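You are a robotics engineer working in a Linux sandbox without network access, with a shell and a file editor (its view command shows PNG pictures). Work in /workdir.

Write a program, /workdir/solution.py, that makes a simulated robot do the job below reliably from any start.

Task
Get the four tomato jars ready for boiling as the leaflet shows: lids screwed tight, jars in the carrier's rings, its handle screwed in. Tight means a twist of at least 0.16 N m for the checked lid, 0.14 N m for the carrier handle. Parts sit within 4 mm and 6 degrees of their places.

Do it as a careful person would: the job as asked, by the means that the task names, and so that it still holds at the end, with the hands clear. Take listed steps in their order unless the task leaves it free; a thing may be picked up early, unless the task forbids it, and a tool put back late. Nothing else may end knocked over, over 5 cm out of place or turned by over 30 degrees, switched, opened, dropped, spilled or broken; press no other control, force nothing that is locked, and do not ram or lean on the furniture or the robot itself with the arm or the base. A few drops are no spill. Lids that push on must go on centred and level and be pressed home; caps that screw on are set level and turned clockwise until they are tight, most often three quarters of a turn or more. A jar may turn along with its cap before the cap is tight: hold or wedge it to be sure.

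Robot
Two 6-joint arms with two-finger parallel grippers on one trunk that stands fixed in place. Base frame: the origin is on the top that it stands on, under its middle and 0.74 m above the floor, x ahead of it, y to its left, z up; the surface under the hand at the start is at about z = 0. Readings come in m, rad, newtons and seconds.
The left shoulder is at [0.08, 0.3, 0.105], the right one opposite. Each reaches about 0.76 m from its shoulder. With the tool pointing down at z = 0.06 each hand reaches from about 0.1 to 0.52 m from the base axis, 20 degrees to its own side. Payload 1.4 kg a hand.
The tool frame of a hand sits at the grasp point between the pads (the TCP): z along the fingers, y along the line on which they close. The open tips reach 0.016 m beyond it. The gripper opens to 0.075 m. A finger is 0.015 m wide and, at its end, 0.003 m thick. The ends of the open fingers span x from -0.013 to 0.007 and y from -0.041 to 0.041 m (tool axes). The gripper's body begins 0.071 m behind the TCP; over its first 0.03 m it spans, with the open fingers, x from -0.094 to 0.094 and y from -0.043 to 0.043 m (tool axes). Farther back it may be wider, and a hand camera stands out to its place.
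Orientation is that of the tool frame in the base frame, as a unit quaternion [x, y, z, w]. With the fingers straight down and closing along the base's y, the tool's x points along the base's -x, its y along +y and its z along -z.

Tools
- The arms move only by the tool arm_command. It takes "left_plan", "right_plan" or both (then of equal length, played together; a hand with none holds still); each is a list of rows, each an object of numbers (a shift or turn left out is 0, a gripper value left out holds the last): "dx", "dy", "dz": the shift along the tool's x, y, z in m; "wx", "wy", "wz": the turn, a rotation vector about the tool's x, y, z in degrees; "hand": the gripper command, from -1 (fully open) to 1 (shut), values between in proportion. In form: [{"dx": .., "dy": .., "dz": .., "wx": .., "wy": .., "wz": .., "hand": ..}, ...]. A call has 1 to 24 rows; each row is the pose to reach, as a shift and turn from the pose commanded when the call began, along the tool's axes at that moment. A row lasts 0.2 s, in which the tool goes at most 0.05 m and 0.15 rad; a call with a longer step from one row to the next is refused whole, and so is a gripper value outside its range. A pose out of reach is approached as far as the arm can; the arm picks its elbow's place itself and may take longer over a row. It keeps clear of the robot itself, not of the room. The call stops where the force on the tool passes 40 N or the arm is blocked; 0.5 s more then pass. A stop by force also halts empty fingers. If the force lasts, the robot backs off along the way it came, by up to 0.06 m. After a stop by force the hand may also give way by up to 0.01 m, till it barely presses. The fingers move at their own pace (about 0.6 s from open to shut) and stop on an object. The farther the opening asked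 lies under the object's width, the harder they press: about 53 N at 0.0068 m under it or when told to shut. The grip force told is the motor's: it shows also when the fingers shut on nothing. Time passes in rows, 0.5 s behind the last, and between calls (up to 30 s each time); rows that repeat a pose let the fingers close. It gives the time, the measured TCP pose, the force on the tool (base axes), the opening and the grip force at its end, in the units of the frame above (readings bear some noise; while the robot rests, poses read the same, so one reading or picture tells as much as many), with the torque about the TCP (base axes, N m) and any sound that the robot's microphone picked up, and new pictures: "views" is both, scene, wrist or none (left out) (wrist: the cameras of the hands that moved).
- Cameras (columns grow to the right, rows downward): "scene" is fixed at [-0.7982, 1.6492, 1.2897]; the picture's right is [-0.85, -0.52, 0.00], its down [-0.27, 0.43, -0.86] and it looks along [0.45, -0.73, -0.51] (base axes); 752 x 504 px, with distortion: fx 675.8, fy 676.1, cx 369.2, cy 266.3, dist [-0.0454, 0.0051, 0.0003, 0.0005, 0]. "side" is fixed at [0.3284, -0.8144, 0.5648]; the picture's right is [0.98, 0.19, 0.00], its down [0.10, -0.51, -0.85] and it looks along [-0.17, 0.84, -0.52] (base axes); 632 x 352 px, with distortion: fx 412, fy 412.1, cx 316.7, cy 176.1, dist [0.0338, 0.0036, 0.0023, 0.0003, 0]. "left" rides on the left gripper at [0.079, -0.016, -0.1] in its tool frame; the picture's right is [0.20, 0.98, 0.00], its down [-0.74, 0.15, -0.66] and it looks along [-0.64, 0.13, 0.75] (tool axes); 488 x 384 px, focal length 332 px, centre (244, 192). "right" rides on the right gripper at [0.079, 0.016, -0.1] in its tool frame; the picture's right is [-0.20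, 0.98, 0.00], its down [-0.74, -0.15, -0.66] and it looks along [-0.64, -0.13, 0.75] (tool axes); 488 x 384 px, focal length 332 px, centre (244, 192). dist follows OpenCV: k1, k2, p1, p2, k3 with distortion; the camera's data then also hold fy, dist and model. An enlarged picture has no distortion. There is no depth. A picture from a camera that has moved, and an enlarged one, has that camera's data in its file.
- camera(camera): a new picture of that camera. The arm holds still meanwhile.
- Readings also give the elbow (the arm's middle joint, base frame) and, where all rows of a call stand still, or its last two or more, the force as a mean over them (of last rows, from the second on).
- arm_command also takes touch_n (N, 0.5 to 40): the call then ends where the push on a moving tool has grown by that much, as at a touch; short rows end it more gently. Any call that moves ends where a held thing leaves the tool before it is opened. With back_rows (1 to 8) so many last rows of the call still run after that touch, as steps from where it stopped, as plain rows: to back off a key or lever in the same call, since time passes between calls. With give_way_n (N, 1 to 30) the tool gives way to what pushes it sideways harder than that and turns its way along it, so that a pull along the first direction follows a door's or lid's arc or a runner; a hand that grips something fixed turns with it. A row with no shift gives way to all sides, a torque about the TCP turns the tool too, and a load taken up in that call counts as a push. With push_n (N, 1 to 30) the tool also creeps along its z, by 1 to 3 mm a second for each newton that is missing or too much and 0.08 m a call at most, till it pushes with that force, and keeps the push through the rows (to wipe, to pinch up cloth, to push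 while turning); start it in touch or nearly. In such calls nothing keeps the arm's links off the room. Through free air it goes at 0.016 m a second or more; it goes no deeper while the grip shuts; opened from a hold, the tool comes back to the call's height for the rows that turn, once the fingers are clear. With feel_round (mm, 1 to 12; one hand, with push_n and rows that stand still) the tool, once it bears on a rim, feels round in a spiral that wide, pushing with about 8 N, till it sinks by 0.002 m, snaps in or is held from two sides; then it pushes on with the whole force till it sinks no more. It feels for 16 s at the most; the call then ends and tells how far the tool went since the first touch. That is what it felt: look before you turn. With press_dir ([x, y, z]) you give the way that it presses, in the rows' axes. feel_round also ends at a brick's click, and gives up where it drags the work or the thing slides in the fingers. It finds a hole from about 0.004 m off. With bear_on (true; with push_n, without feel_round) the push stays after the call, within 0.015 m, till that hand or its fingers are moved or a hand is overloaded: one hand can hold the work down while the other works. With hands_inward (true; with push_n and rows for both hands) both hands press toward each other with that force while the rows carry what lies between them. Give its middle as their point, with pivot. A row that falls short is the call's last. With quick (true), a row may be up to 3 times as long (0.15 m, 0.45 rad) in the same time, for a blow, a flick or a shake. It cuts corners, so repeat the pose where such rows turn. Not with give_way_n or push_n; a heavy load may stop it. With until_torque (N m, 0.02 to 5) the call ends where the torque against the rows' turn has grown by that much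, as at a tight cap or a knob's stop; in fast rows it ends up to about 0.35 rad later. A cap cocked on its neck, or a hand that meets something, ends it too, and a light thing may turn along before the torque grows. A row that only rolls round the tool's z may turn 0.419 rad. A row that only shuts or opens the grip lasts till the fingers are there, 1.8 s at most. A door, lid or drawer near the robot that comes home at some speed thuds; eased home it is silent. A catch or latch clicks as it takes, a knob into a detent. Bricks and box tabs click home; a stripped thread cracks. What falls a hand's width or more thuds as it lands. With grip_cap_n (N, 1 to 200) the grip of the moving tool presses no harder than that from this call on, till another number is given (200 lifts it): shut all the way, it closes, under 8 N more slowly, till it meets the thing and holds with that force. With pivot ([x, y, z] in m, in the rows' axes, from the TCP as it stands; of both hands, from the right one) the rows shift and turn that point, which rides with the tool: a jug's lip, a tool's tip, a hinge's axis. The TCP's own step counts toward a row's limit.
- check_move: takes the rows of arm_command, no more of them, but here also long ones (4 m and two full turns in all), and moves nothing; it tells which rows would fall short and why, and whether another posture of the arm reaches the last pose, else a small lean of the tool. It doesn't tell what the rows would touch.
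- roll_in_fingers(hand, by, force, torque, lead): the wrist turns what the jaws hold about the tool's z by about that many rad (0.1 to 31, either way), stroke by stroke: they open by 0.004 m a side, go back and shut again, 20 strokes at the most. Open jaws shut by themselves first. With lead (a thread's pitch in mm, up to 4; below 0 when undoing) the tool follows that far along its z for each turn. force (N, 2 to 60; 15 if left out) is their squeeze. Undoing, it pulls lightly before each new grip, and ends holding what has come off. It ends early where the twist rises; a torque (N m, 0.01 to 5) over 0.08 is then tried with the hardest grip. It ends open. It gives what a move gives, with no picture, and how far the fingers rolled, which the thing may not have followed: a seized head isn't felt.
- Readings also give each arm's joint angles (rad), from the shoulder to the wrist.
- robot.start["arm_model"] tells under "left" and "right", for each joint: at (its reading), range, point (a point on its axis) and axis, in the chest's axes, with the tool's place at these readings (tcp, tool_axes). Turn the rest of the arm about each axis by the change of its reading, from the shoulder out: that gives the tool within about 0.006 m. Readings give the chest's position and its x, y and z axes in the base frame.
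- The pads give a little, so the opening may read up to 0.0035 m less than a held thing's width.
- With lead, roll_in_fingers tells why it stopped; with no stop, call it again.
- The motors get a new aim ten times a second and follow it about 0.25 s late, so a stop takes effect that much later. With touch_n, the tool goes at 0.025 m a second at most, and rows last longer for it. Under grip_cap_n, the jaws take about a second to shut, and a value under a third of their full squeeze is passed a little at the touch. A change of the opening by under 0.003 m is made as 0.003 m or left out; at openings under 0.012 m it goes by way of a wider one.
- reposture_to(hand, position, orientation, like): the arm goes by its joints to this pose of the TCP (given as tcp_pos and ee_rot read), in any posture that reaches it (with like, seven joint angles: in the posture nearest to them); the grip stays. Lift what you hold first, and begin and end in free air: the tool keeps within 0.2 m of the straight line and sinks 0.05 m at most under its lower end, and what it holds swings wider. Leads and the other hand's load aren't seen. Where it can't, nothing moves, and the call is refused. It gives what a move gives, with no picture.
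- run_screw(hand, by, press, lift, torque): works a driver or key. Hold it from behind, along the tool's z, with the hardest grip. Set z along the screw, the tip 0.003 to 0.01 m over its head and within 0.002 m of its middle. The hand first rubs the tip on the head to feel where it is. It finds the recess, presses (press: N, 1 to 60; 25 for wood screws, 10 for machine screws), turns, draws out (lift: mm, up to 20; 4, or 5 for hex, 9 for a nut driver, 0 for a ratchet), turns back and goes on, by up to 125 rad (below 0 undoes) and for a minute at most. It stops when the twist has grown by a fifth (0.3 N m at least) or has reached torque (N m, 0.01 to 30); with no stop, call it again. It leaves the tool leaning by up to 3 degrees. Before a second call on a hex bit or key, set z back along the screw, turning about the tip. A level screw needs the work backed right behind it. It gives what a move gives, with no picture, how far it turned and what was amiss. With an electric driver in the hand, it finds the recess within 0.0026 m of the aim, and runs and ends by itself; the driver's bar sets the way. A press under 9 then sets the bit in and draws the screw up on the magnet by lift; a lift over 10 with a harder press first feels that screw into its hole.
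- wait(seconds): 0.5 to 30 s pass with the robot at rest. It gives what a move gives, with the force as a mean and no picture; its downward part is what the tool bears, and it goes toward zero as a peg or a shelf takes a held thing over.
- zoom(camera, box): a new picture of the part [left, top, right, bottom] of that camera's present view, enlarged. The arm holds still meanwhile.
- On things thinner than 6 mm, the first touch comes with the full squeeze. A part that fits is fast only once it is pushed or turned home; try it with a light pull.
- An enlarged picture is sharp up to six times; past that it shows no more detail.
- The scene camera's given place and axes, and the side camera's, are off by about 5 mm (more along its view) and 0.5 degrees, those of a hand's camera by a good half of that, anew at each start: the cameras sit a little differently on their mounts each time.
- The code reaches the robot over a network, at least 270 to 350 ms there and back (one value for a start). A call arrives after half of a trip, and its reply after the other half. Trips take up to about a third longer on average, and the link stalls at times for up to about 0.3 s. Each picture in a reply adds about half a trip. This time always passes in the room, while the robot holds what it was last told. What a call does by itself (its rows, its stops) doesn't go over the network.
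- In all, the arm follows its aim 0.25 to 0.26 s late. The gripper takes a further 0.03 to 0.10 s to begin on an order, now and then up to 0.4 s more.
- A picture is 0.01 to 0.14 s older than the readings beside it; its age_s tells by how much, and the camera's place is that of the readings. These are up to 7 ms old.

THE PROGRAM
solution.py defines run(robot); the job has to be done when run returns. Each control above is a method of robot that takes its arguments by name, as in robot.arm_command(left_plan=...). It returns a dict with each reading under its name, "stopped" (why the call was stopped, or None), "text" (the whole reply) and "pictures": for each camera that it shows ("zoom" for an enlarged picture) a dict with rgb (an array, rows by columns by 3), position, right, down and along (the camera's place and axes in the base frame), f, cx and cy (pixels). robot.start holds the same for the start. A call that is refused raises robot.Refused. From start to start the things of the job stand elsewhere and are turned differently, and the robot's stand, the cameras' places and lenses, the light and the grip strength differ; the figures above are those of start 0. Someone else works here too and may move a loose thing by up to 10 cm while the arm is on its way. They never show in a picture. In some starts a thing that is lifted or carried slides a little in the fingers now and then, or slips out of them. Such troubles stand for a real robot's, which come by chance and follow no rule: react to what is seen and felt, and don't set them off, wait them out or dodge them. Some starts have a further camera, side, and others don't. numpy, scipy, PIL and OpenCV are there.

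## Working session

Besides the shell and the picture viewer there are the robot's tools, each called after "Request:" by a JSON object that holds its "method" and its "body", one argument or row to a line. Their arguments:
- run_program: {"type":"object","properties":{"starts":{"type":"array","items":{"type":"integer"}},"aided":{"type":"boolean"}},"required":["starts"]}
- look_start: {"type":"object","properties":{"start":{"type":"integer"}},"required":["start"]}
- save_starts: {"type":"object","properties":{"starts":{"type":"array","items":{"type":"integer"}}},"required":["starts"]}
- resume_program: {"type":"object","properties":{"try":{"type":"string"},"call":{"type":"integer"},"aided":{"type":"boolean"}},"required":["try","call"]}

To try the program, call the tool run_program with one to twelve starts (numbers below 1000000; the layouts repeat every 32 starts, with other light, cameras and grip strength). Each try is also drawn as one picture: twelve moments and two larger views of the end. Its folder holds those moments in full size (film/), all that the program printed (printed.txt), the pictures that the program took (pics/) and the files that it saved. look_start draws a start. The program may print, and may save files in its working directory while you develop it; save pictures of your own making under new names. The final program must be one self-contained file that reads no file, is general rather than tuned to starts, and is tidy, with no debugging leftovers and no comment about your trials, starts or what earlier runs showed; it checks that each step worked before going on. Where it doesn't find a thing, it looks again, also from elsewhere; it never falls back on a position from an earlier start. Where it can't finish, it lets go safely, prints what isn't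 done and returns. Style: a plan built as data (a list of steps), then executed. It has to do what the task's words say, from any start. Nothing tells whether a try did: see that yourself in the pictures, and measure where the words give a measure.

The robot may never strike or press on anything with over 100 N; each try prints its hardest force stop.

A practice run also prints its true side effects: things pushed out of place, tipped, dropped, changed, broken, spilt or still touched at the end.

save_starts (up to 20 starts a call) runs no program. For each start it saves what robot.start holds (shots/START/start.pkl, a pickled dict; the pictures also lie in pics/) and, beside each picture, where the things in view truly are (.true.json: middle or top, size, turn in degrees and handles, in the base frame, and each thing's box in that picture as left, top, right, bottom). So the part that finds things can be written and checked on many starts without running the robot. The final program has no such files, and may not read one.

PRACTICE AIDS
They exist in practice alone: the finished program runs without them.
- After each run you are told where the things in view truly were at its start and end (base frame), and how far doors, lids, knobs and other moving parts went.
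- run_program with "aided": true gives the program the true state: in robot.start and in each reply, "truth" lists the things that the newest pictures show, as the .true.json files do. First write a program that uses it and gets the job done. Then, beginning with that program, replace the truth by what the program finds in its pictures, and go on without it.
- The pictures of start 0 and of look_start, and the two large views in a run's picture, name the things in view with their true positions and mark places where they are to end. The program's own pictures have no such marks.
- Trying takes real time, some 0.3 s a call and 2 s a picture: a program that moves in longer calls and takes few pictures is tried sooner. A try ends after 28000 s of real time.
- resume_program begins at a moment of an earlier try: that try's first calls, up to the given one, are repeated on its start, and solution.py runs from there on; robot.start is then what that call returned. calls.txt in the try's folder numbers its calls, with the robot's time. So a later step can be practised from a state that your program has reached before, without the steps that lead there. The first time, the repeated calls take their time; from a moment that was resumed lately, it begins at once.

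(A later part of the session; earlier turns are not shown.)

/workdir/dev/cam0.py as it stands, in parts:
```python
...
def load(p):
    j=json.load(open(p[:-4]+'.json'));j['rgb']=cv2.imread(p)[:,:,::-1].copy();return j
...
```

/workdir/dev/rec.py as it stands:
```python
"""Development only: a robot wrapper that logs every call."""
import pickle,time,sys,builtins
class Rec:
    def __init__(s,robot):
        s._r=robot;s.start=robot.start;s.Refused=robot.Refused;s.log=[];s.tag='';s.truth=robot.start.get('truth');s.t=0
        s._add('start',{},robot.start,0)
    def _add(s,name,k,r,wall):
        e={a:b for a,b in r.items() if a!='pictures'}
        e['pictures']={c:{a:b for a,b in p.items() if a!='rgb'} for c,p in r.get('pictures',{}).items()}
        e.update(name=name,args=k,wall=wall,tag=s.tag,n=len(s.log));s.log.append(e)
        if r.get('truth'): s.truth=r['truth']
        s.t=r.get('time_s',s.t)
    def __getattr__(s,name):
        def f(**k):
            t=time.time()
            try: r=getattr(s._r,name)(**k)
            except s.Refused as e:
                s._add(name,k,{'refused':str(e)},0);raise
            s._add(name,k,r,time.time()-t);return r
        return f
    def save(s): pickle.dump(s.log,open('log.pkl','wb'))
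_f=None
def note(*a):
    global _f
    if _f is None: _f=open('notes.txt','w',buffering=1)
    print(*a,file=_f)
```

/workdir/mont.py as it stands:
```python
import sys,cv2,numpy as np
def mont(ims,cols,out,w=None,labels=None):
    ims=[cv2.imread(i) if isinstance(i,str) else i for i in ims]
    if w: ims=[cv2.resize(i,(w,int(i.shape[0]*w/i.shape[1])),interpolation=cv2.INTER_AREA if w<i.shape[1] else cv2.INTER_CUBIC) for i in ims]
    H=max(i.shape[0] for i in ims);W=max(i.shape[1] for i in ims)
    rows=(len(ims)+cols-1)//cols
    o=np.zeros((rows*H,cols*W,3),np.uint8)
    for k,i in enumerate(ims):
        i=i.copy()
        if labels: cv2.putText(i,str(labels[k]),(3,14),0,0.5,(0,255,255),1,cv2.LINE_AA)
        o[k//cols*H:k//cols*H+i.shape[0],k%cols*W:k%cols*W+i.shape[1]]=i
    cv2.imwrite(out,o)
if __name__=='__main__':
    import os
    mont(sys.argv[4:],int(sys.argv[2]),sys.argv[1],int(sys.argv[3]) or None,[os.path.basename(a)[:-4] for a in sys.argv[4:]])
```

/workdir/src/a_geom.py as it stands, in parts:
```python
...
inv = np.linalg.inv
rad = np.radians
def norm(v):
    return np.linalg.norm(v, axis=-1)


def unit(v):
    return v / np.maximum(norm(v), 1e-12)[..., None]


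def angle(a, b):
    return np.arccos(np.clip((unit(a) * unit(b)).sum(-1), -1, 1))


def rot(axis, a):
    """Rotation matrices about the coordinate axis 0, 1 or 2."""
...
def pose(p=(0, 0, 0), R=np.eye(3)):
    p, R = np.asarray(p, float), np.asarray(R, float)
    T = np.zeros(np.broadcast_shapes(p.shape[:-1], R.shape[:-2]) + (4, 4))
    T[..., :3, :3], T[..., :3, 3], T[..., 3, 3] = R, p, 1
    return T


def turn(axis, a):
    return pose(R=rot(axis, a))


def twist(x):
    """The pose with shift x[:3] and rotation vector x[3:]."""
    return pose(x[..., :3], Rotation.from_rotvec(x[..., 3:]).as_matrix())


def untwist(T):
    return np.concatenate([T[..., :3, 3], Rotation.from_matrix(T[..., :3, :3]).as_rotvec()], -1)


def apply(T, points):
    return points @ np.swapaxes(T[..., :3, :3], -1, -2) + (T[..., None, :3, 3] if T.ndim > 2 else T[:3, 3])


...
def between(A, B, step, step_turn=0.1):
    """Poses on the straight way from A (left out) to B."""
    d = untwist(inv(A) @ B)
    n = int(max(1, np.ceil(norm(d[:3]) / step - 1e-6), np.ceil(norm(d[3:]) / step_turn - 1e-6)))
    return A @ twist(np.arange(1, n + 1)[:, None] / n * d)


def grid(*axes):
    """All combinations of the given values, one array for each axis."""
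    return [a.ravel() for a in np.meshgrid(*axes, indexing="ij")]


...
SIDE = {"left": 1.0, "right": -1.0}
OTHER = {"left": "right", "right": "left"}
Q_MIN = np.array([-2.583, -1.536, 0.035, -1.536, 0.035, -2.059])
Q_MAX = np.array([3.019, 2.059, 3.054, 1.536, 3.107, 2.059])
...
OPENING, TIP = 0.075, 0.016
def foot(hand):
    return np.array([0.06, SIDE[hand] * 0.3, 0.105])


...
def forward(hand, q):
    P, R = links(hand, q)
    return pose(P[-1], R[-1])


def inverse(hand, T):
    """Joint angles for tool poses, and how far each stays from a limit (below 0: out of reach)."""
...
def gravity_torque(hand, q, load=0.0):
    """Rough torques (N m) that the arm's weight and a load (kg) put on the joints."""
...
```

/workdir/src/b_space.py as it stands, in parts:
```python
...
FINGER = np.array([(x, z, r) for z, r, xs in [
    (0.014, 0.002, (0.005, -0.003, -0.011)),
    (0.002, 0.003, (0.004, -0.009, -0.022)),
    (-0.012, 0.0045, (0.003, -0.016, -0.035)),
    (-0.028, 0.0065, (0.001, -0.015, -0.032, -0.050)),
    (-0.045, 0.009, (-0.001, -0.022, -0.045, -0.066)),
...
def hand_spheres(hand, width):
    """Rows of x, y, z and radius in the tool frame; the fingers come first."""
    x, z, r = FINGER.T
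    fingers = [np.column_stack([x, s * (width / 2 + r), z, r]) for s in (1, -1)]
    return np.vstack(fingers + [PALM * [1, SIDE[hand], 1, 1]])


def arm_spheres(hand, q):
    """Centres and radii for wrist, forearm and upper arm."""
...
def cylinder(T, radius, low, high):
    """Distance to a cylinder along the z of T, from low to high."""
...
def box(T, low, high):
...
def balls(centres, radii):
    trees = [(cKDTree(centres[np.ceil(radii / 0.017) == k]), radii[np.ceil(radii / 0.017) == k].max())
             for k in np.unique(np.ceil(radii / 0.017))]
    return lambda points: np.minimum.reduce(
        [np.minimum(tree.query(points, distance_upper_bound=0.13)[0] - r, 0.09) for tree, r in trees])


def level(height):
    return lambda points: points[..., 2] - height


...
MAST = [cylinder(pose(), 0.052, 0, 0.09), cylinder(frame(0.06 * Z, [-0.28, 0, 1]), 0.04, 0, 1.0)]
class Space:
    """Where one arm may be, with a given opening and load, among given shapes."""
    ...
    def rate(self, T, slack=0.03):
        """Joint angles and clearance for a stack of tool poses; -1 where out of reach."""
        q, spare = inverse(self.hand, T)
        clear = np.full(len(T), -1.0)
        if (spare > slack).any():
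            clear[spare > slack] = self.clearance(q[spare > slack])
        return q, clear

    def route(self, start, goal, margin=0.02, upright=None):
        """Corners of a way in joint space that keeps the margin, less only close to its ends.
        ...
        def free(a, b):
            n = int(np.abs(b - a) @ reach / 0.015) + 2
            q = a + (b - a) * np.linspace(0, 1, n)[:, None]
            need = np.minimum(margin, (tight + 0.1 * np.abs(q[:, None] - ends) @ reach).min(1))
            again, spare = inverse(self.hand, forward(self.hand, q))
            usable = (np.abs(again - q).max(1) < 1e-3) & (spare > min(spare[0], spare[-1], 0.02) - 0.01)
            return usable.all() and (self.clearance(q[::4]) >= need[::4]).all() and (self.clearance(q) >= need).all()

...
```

```bash
cd /workdir; cat > src/c_arm.py <<'E'
from b_space import *  # DEV
# ---------------------------------------------------------------------------
# An arm with its camera. Poses are true ones; the arm's errors are taken out here.
# ---------------------------------------------------------------------------

# Joint offsets (6), joint give for each N m (6), camera mount (6), foot shift (3).
ERROR_MEAN = np.r_[np.zeros(6), rad([0, 0.1, 0.2, 0.5, 1.0, 1.0]), np.zeros(9)]
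ERROR_SPREAD = np.r_[rad([1.5, 1, 1, 2.5, 1.5, 1.5]), rad([1e-3, 0.1, 0.15, 0.4, 0.8, 0.8]),
                     0.003, 0.003, 0.007, rad([0.35, 0.35, 0.35]), 0.0005, 0.0005, 0.0005]


class Trouble(Exception):
    """A step did not work out."""


def camera_pose(picture):
    axes = np.column_stack([picture["right"], picture["down"], picture["along"]])
    return pose(picture["position"], Rotation.from_matrix(axes).as_matrix())


class View:
    """A picture from a hand's camera."""

    def __init__(self, arm, picture):
        self.arm, self.load, self.width = arm, arm.load, arm.width
        self.rgb, self.f = picture["rgb"], picture["f"]
        self.centre = np.array([picture["cx"], picture["cy"]]) - 0.5
        self.q = inverse(arm.hand, camera_pose(picture) @ inv(arm.given_mount))[0]
        self.refresh()

    def refresh(self):
        self.tool = self.arm.true_pose(self.q, self.load)
        self.T = self.tool @ self.arm.mount

    def project(self, points, T=None):
        T = self.T if T is None else T
        p = (points - T[:3, 3]) @ T[:3, :3]
        return p[..., :2] / np.maximum(p[..., 2:], 1e-3) * self.f + self.centre

    def rays(self, pixels):
        p = (np.asarray(pixels, float) - self.centre) / self.f
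        return unit(np.concatenate([p, np.ones(p.shape[:-1] + (1,))], -1) @ self.T[:3, :3].T)

    def on_level(self, pixels, height):
        rays = self.rays(pixels)
        return self.T[:3, 3] + rays * (height - self.T[2, 3]) / np.minimum(rays[..., 2:], -1e-3)

    def open_area(self):
        """The pixels that the hand itself leaves free."""
        hidden = np.zeros(self.rgb.shape[:2], np.uint8)
        n = len(FINGER)
        for part in np.split(hand_spheres(self.arm.hand, self.width)[:2 * n + 12], [n, 2 * n]):
            hull = np.vstack([part[:, :3] + (part[:, 3:] + 0.001) * d for d in np.r_[np.eye(3), -np.eye(3)]])
            hull = hull[apply(inv(self.arm.mount), hull)[:, 2] > 0.01]
            pixels = self.project(hull, self.arm.mount).astype(np.int32)
            cv2.fillConvexPoly(hidden, cv2.convexHull(pixels), 1)
        return hidden == 0


class Arm:
    def __init__(self, robot, hand):
        self.robot, self.hand = robot, hand
        self.errors = ERROR_MEAN.copy()
        self.load = 0.0
        self.take_readings(robot.start)
        self.aim = self.read
        self.trim = np.zeros(6)
        self.given_mount = inv(self.read) @ camera_pose(robot.start["pictures"][hand])

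    def take_readings(self, reply):
        def get(name):
            return np.array(reply[f"{self.hand}_{name}"])
        self.read = pose(get("tcp_pos"), Rotation.from_quat(get("ee_rot")).as_matrix())
        self.force, self.torque = get("force"), get("torque")
        self.width, self.grip_force = float(get("width")), float(get("grip_force"))

    def joint_error(self, q, load, errors):
        return errors[:6] + errors[6:12] * gravity_torque(self.hand, q, load)

    def true_pose(self, q, load, errors=None):
        errors = self.errors if errors is None else errors
        return pose(errors[18:]) @ forward(self.hand, q + self.joint_error(q, load, errors))

    @property
    def mount(self):
        return self.given_mount @ twist(self.errors[12:18])

    @property
    def T(self):
        return self.true_pose(inverse(self.hand, self.read)[0], self.load)

    @property
    def q(self):
        return inverse(self.hand, self.T)[0]

    def read_joints(self, T):
        """What the joints read when the tool truly is at T."""
        q = inverse(self.hand, pose(-self.errors[18:]) @ T)[0]
        return q - self.joint_error(q - self.errors[:6], self.load, self.errors)

    def send(self, aims, grip=None, **options):
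        """Play rows to the given motor aims; returns why they were stopped, or None."""
        for first in range(0, len(aims), 24):
            part = aims[first:first + 24]
            steps = untwist(inv(self.aim) @ part) * np.r_[np.ones(3), np.full(3, np.degrees(1))]
            rows = [dict(zip(("dx", "dy", "dz", "wx", "wy", "wz"), map(float, step))) for step in steps]
            if grip is not None:
                rows[0]["hand"] = float(grip)
            try:
                self.reply = self.robot.arm_command(**{self.hand + "_plan": rows}, **options)
            except self.robot.Refused as refusal:
                raise Trouble(f"a move was refused: {refusal}")
            self.take_readings(self.reply)
            self.aim = part[-1]
            if self.reply["stopped"] or "push_n" in options:
                self.aim, self.trim = self.read, np.zeros(6)
            if self.reply["stopped"]:
                return self.reply["stopped"]
        return None

    def play(self, poses, **options):
        """Go through true poses, one a row."""
        aims = forward(self.hand, np.clip(self.read_joints(poses) + self.trim, Q_MIN, Q_MAX))
        return self.send(np.concatenate([between(self.aim, aims[0], 0.048, 0.145), aims[1:]]), **options)

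    def glide(self, T, step=0.02, **options):
        return self.play(between(self.T, T, step), **options)

    def follow(self, way, step=0.04, grip=None):
        """Go along the corners of a way in joint space, starting and ending gently."""
        q = np.vstack([np.linspace(a, b, 40) for a, b in zip(way, way[1:])])
        moves = untwist(inv(forward(self.hand, q[:-1])) @ forward(self.hand, q[1:]))
        rows = np.maximum.reduce([norm(moves[:, :3]) / step, norm(moves[:, 3:]) / 0.135,
                                  np.abs(np.diff(q, axis=0)).max(1) / 0.2])
        along = np.r_[0, np.cumsum(rows)]
        marks = np.r_[np.linspace(0.5, along[-1] - 0.4, int(np.ceil(along[-1])) + 1) if along[-1] > 1 else [], along[-1]]
        poses = forward(self.hand, np.column_stack([np.interp(marks, along, column) for column in q.T]))
        self.trim = np.zeros(6)
        stopped = self.play(poses, grip=grip)
        if stopped:
            raise Trouble(f"the {self.hand} arm was stopped on its way: {stopped}")

    def settle(self, T, within=0.0008, tries=3):
        """Make up for sag and friction until the readings say that the tool is at T."""
        for _ in range(tries):
            off = untwist(inv(self.T) @ T)
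            if norm(off[:3]) < within and norm(off[3:]) < 12 * within:
                return
            now = inverse(self.hand, self.read)[0]
            self.trim = np.clip(inverse(self.hand, self.aim)[0] - now, -0.1, 0.1)
            if self.play(T[None]):
                raise Trouble(f"the {self.hand} arm met something")

    def set_grip(self, width, **options):
        self.send(self.aim[None], grip=1 - 2 * width / OPENING, **options)

    def look(self, at=None, radius=0.0):
        """A picture; enlarged round a point if one is given."""
        if at is not None:
            p = apply(inv(self.T @ self.mount), at)
            full = self.robot.start["pictures"][self.hand]
            size = np.array(full["rgb"].shape[1::-1])
            half = size / 2 * max(2 * radius * full["f"] / p[2] / size[1], 1 / 5)
            if p[2] > 0 and half[0] < 0.45 * size[0]:
                mid = np.clip(p[:2] / p[2] * full["f"] + [full["cx"], full["cy"]], half, size - half)
                corners = [int(v) for v in np.r_[mid - half, mid + half]]
                return View(self, self.robot.zoom(camera=self.hand, box=corners)["pictures"]["zoom"])
        return View(self, self.robot.camera(camera=self.hand)["pictures"][self.hand])
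E
cat > dev/collect.py <<'E'
from c_arm import *
from rec import *
def truth_pose(t):
    return pose(t['centre'],rot(2,rad(t['yaw']))@rot(0,rad(t['tilt'])))
def viewposes(arm,P,dists,leans):
    az,le,d,ro=grid(np.arange(0,6.28,.26),leans,dists,np.arange(0,6.28,.26))
    return pose(P)@turn(2,az)@turn(1,np.pi-le)@pose(-d[:,None]*Z)@turn(2,ro-az)@turn(0,np.full(len(az),-.3))@inv(arm.mount)
def run(robot):
    robot=Rec(robot);arms={h:Arm(robot,h) for h in SIDE};views=[];rng=np.random.default_rng(1)
    import json
    tr=robot.start['truth'];leaf=[t for t in tr if 'leaflet' in t['name']];leaf=leaf[0]['centre'] if leaf else [.595,.127,0]
    def shapes(h):
        o=arms[OTHER[h]];c,r=arm_spheres(o.hand,o.q);S=hand_spheres(o.hand,.075)
        s=[level(0),box(pose([leaf[0]-.0965,leaf[1],0],rot(1,.45)),[0,-.22,-.1],[.3,.22,.3]),cylinder(pose(foot(o.hand)),.065,-.1,.04),balls(np.r_[c,apply(o.T,S[:,:3])],np.r_[r,S[:,3]])]+MAST
        return s+[cylinder(pose(t['centre']),.035 if t['tilt']<10 else .05,-.05,.045) for t in tr if t['name']=='tomato jar']+[level(.03)]
    def go(a,q):
        w=Space(a.hand,shapes(a.hand)).route(a.q,q,.03)
        if w is None: note('no route');return False
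        a.follow(w);return True
    def shot(a,tag,*args):
        v=a.look(*args);views.append(dict(hand=a.hand,tag=tag,n=len(robot.log)-1,q=v.q,f=v.f,centre=v.centre,width=v.width,rgb=v.rgb))
    try:
        for h,a in arms.items():
            q=a.q;q[1]-=.35;a.follow([a.q,q]);go(a,np.array([-.9,-.6,1.7,1.45,1.57,0]))
        C=np.array([t for t in tr if t['name']=='jar carrier'][0]['centre'])
        for h,a in arms.items():
            for j in (-1.4,-.8,-.2,.4): go(a,np.array([j,-.52,1.55,1.43,1.05,1.8]));shot(a,'survey')
            for j in (.45,-.15,-.75,-1.35,-1.9): go(a,np.array([j,-.73,1.79,1.45,1.25,1.95]));shot(a,'survey')
            sp=Space(h,shapes(h));q,c=sp.rate(viewposes(a,C,[.24,.3,.38],[.1,.3,.5,.7]),.06);q=q[c>.035];ch=[]
            for k in range(9):
                s=np.min([norm((q-p)*[1,1,1,1,1,.5]) for p in ch],0) if ch else q[:,5]
                ch.append(q[np.argmax(s)])
            for p in sorted(ch,key=lambda p:-p[5]):
                if go(a,p): shot(a,'calib',C,.11)
            for t in tr:
                if t['name'] in('tomato jar','checked lid','carrier handle') and (t['name']=='tomato jar')==(h=='left'):
                    P=np.array(t['centre']);q,c=sp.rate(viewposes(a,P,[.2,.24],[.15,.35,.55]),.06);q=q[c>.025]
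                    for k in range(2):
                        if not len(q): note('no view',t);break
                        i=np.argmin(norm((q-a.q))+rng.uniform(0,1,len(q)))
                        if go(a,q[i]): shot(a,t['name'],P,.09 if 'handle' in t['name'] else .07)
                        cp=(forward(h,q)@a.mount)[:,:3,3];q=q[angle(cp-P,cp[i]-P)>.55]
            go(a,np.array([-.9,-.6,1.7,1.45,1.57,0]))
    except Trouble as e: print('trouble',e)
    robot.save();pickle.dump(dict(views=views,mount={h:a.given_mount for h,a in arms.items()},truth=tr),open('views.pkl','wb'))
E
cat > solution.py <<'E'
import sys
sys.path[:0]=['/workdir/dev','/workdir/src']
from collect import run
E
```

```text
(no output)
```

Request:
{"method": "run_program", "body": {
  "starts": [2,7,29,3],
  "aided": true
}}

```text
start 2: the program ran to its end; ended at 194 s after 111 calls; force stops 0; side effects: none; picture: runs/007_start2/film.png
truly, at the start (base frame, m): jar carrier middle [0.335, 0.026, 0.016], turned -90.0 degrees; tomato jar middle [0.149, 0.291, 0.027], turned -89.0 degrees; tomato jar middle [0.336, 0.125, 0.04], turned 3.0 degrees; tomato jar middle [0.355, 0.34, 0.051], turned -7.0 degrees; tomato jar middle [0.431, 0.202, 0.051], turned -114.0 degrees; checked lid middle [0.255, -0.192, 0.016], turned 8.0 degrees; checked lid middle [0.147, -0.194, 0.006], turned 142.0 degrees; checked lid middle [0.385, -0.231, 0.016], turned 45.0 degrees; checked lid middle [0.392, -0.33, 0.014], turned 87.0 degrees; carrier handle middle [0.405, -0.13, 0.019], turned 88.0 degrees; jar board middle [0.335, 0.277, 0.005], turned -90.0 degrees; lid board middle [0.335, -0.223, 0.011], turned -90.0 degrees; trivet base middle [0.575, 0.367, 0.011], turned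 -90.0 degrees; preserves leaflet middle [0.589, 0.046, 0.133], turned -92.0 degrees; hoop board middle [0.215, -0.263, -0.26], turned -90.0 degrees
truly, at the end (base frame, m): jar carrier middle [0.335, 0.026, 0.016], turned -90.0 degrees; tomato jar middle [0.149, 0.291, 0.027], turned -89.0 degrees; tomato jar middle [0.336, 0.125, 0.04], turned 3.0 degrees; tomato jar middle [0.355, 0.34, 0.051], turned -7.0 degrees; tomato jar middle [0.431, 0.202, 0.051], turned -114.0 degrees; checked lid middle [0.255, -0.192, 0.016], turned 8.0 degrees; checked lid middle [0.147, -0.194, 0.006], turned 142.0 degrees; checked lid middle [0.385, -0.231, 0.016], turned 45.0 degrees; checked lid middle [0.392, -0.33, 0.014], turned 87.0 degrees; carrier handle middle [0.405, -0.13, 0.019], turned 88.0 degrees; jar board middle [0.335, 0.277, 0.005], turned -90.0 degrees; lid board middle [0.335, -0.223, 0.011], turned -90.0 degrees

start 7: the program ran to its end; ended at 196 s after 115 calls; force stops 0; side effects: none; picture: runs/007_start7/film.png
truly, at the start (base frame, m): jar carrier middle [0.322, -0.145, 0.016], turned 171.0 degrees; tomato jar middle [0.219, 0.196, 0.051], turned -113.0 degrees; tomato jar middle [0.12, -0.092, 0.028], turned -76.0 degrees; tomato jar middle [0.333, 0.203, 0.051], turned 26.0 degrees; tomato jar middle [0.236, 0.076, 0.051], turned 80.0 degrees; checked lid middle [0.16, -0.279, 0.013], turned 122.0 degrees; checked lid middle [0.025, -0.449, 0.006], turned 172.0 degrees; checked lid middle [0.399, -0.323, 0.016], turned 86.0 degrees; checked lid middle [0.293, -0.465, 0.016], turned 74.0 degrees; carrier handle middle [0.383, -0.396, 0.02], turned -47.0 degrees; lid board middle [0.285, -0.373, 0.011], turned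 -90.0 degrees; trivet base middle [0.525, 0.217, 0.011], turned -90.0 degrees; preserves leaflet middle [0.545, -0.123, 0.133], turned -90.0 degrees; jar board middle [0.277, 0.129, 0.005], turned -86.0 degrees
truly, at the end (base frame, m): jar carrier middle [0.322, -0.145, 0.016], turned 171.0 degrees; tomato jar middle [0.219, 0.196, 0.051], turned -113.0 degrees; tomato jar middle [0.12, -0.092, 0.028], turned -76.0 degrees; tomato jar middle [0.333, 0.203, 0.051], turned 26.0 degrees; tomato jar middle [0.236, 0.076, 0.051], turned 80.0 degrees; checked lid middle [0.16, -0.279, 0.013], turned 122.0 degrees; checked lid middle [0.025, -0.449, 0.006], turned 172.0 degrees; checked lid middle [0.399, -0.323, 0.016], turned 86.0 degrees; checked lid middle [0.293, -0.465, 0.016], turned 74.0 degrees; carrier handle middle [0.383, -0.396, 0.02], turned -47.0 degrees; lid board middle [0.285, -0.373, 0.011], turned -90.0 degrees; jar board middle [0.277, 0.129, 0.005], turned -86.0 degrees

start 29: the program ran to its end; ended at 206 s after 113 calls; force stops 0; side effects: none; picture: runs/007_start29/film.png
truly, at the start (base frame, m): jar carrier middle [0.24, 0.095, 0.016], turned -87.0 degrees; tomato jar middle [0.144, 0.345, 0.028], turned 89.0 degrees; tomato jar middle [0.338, 0.379, 0.051], turned -171.0 degrees; tomato jar middle [0.443, 0.546, 0.027], turned -3.0 degrees; tomato jar middle [0.362, 0.213, 0.028], turned 178.0 degrees; checked lid middle [0.25, -0.073, 0.016], turned -90.0 degrees; checked lid middle [0.22, -0.21, 0.015], turned -97.0 degrees; checked lid middle [0.433, -0.131, 0.017], turned -121.0 degrees; checked lid middle [0.298, -0.177, 0.016], turned 18.0 degrees; carrier handle middle [0.435, -0.219, 0.019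], turned -35.0 degrees; jar board middle [0.335, 0.377, 0.005], turned -90.0 degrees; lid board middle [0.335, -0.123, 0.011], turned -90.0 degrees; trivet base middle [0.575, 0.467, 0.011], turned -90.0 degrees; preserves leaflet middle [0.591, 0.099, 0.133], turned -88.0 degrees
truly, at the end (base frame, m): jar carrier middle [0.24, 0.095, 0.016], turned -87.0 degrees; tomato jar middle [0.144, 0.345, 0.028], turned 89.0 degrees; tomato jar middle [0.338, 0.379, 0.051], turned -171.0 degrees; tomato jar middle [0.443, 0.546, 0.027], turned -3.0 degrees; tomato jar middle [0.362, 0.213, 0.028], turned 178.0 degrees; checked lid middle [0.32, -0.118, 0.016], turned -90.0 degrees; checked lid middle [0.22, -0.21, 0.015], turned -97.0 degrees; checked lid middle [0.433, -0.131, 0.017], turned -121.0 degrees; checked lid middle [0.298, -0.177, 0.016], turned 18.0 degrees; carrier handle middle [0.435, -0.219, 0.019], turned -35.0 degrees; jar board middle [0.335, 0.377, 0.005], turned -90.0 degrees; lid board middle [0.335, -0.123, 0.011], turned -90.0 degrees

start 3: the program ran to its end; ended at 211 s after 117 calls; force stops 0; side effects: none; picture: runs/007_start3/film.png
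truly, at the start (base frame, m): jar carrier middle [0.335, 0.127, 0.016], turned -90.0 degrees; tomato jar middle [0.304, 0.451, 0.051], turned -14.0 degrees; tomato jar middle [0.228, 0.357, 0.051], turned -14.0 degrees; tomato jar middle [0.326, 0.369, 0.051], turned -2.0 degrees; tomato jar middle [0.409, 0.374, 0.051], turned 77.0 degrees; checked lid middle [0.257, -0.018, 0.015], turned -96.0 degrees; checked lid middle [0.067, -0.124, 0.006], turned 107.0 degrees; checked lid middle [0.453, -0.207, 0.015], turned -2.0 degrees; checked lid middle [0.34, -0.173, 0.016], turned -30.0 degrees; carrier handle middle [0.396, -0.022, 0.02], turned 178.0 degrees; jar board middle [0.324, 0.394, 0.005], turned -86.0 degrees; lid board middle [0.335, -0.123, 0.011], turned -90.0 degrees; preserves leaflet middle [0.587, 0.101, 0.133], turned -91.0 degrees; trivet base middle [0.575, 0.467, 0.011], turned -90.0 degrees; pressure plate middle [0.325, -0.251, -0.244], turned -90.0 degrees; brass washer middle [0.235, -0.253, -0.25], turned -90.0 degrees
truly, at the end (base frame, m): jar carrier middle [0.335, 0.127, 0.016], turned -90.0 degrees; tomato jar middle [0.304, 0.451, 0.051], turned -14.0 degrees; tomato jar middle [0.228, 0.357, 0.051], turned -14.0 degrees; tomato jar middle [0.326, 0.369, 0.051], turned -2.0 degrees; tomato jar middle [0.409, 0.374, 0.051], turned 77.0 degrees; checked lid middle [0.257, -0.018, 0.015], turned -96.0 degrees; checked lid middle [0.067, -0.124, 0.006], turned 107.0 degrees; checked lid middle [0.453, -0.207, 0.015], turned -2.0 degrees; checked lid middle [0.34, -0.173, 0.016], turned -30.0 degrees; carrier handle middle [0.396, -0.022, 0.02], turned 178.0 degrees; jar board middle [0.324, 0.394, 0.005], turned -86.0 degrees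; lid board middle [0.335, -0.123, 0.011], turned -90.0 degrees
```

```bash
cd /workdir; cat runs/007*/notes.txt; ls -la runs/007*/views.pkl; df -h . | tail -1
```

```text
no view {'name': 'tomato jar', 'centre': [0.149, 0.291, 0.027], 'size': [0.056, 0.056, 0.082], 'yaw': -89.0, 'tilt': 90, 'foot_top_z': [-0.005, 0.06]}
no view {'name': 'tomato jar', 'centre': [0.144, 0.345, 0.028], 'size': [0.056, 0.056, 0.082], 'yaw': 89.0, 'tilt': 90, 'foot_top_z': [-0.01, 0.066]}
-rw-r--r-- 1 agent agent 29247254 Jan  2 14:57 runs/007_start2/views.pkl
-rw-r--r-- 1 agent agent 29247112 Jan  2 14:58 runs/007_start29/views.pkl
-rw-r--r-- 1 agent agent 30372192 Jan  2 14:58 runs/007_start3/views.pkl
-rw-r--r-- 1 agent agent 30371902 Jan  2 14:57 runs/007_start7/views.pkl
/dev/vda        252G  1.8G   80G   3% /
```

```bash
cd /workdir/dev; cat > vv.py <<'E'
import sys,pickle,cv2;sys.path[:0]=['..','../src']
from mont import mont
D=pickle.load(open(f'../runs/{sys.argv[1]}/views.pkl','rb'))
V=[(i,v) for i,v in enumerate(D['views']) if eval(sys.argv[2])]
mont([v['rgb'][:,:,::-1] for i,v in V],int(sys.argv[3]),sys.argv[5] if len(sys.argv)>5 else '../v/a.png',int(sys.argv[4]),[i for i,v in V])
E
python3 vv.py 007_start2 "v['tag']=='survey'" 6 325; python3 vv.py 007_start2 "v['tag'] not in ('survey','calib')" 4 400 ../v/b.png
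```

```text
(no output)
```

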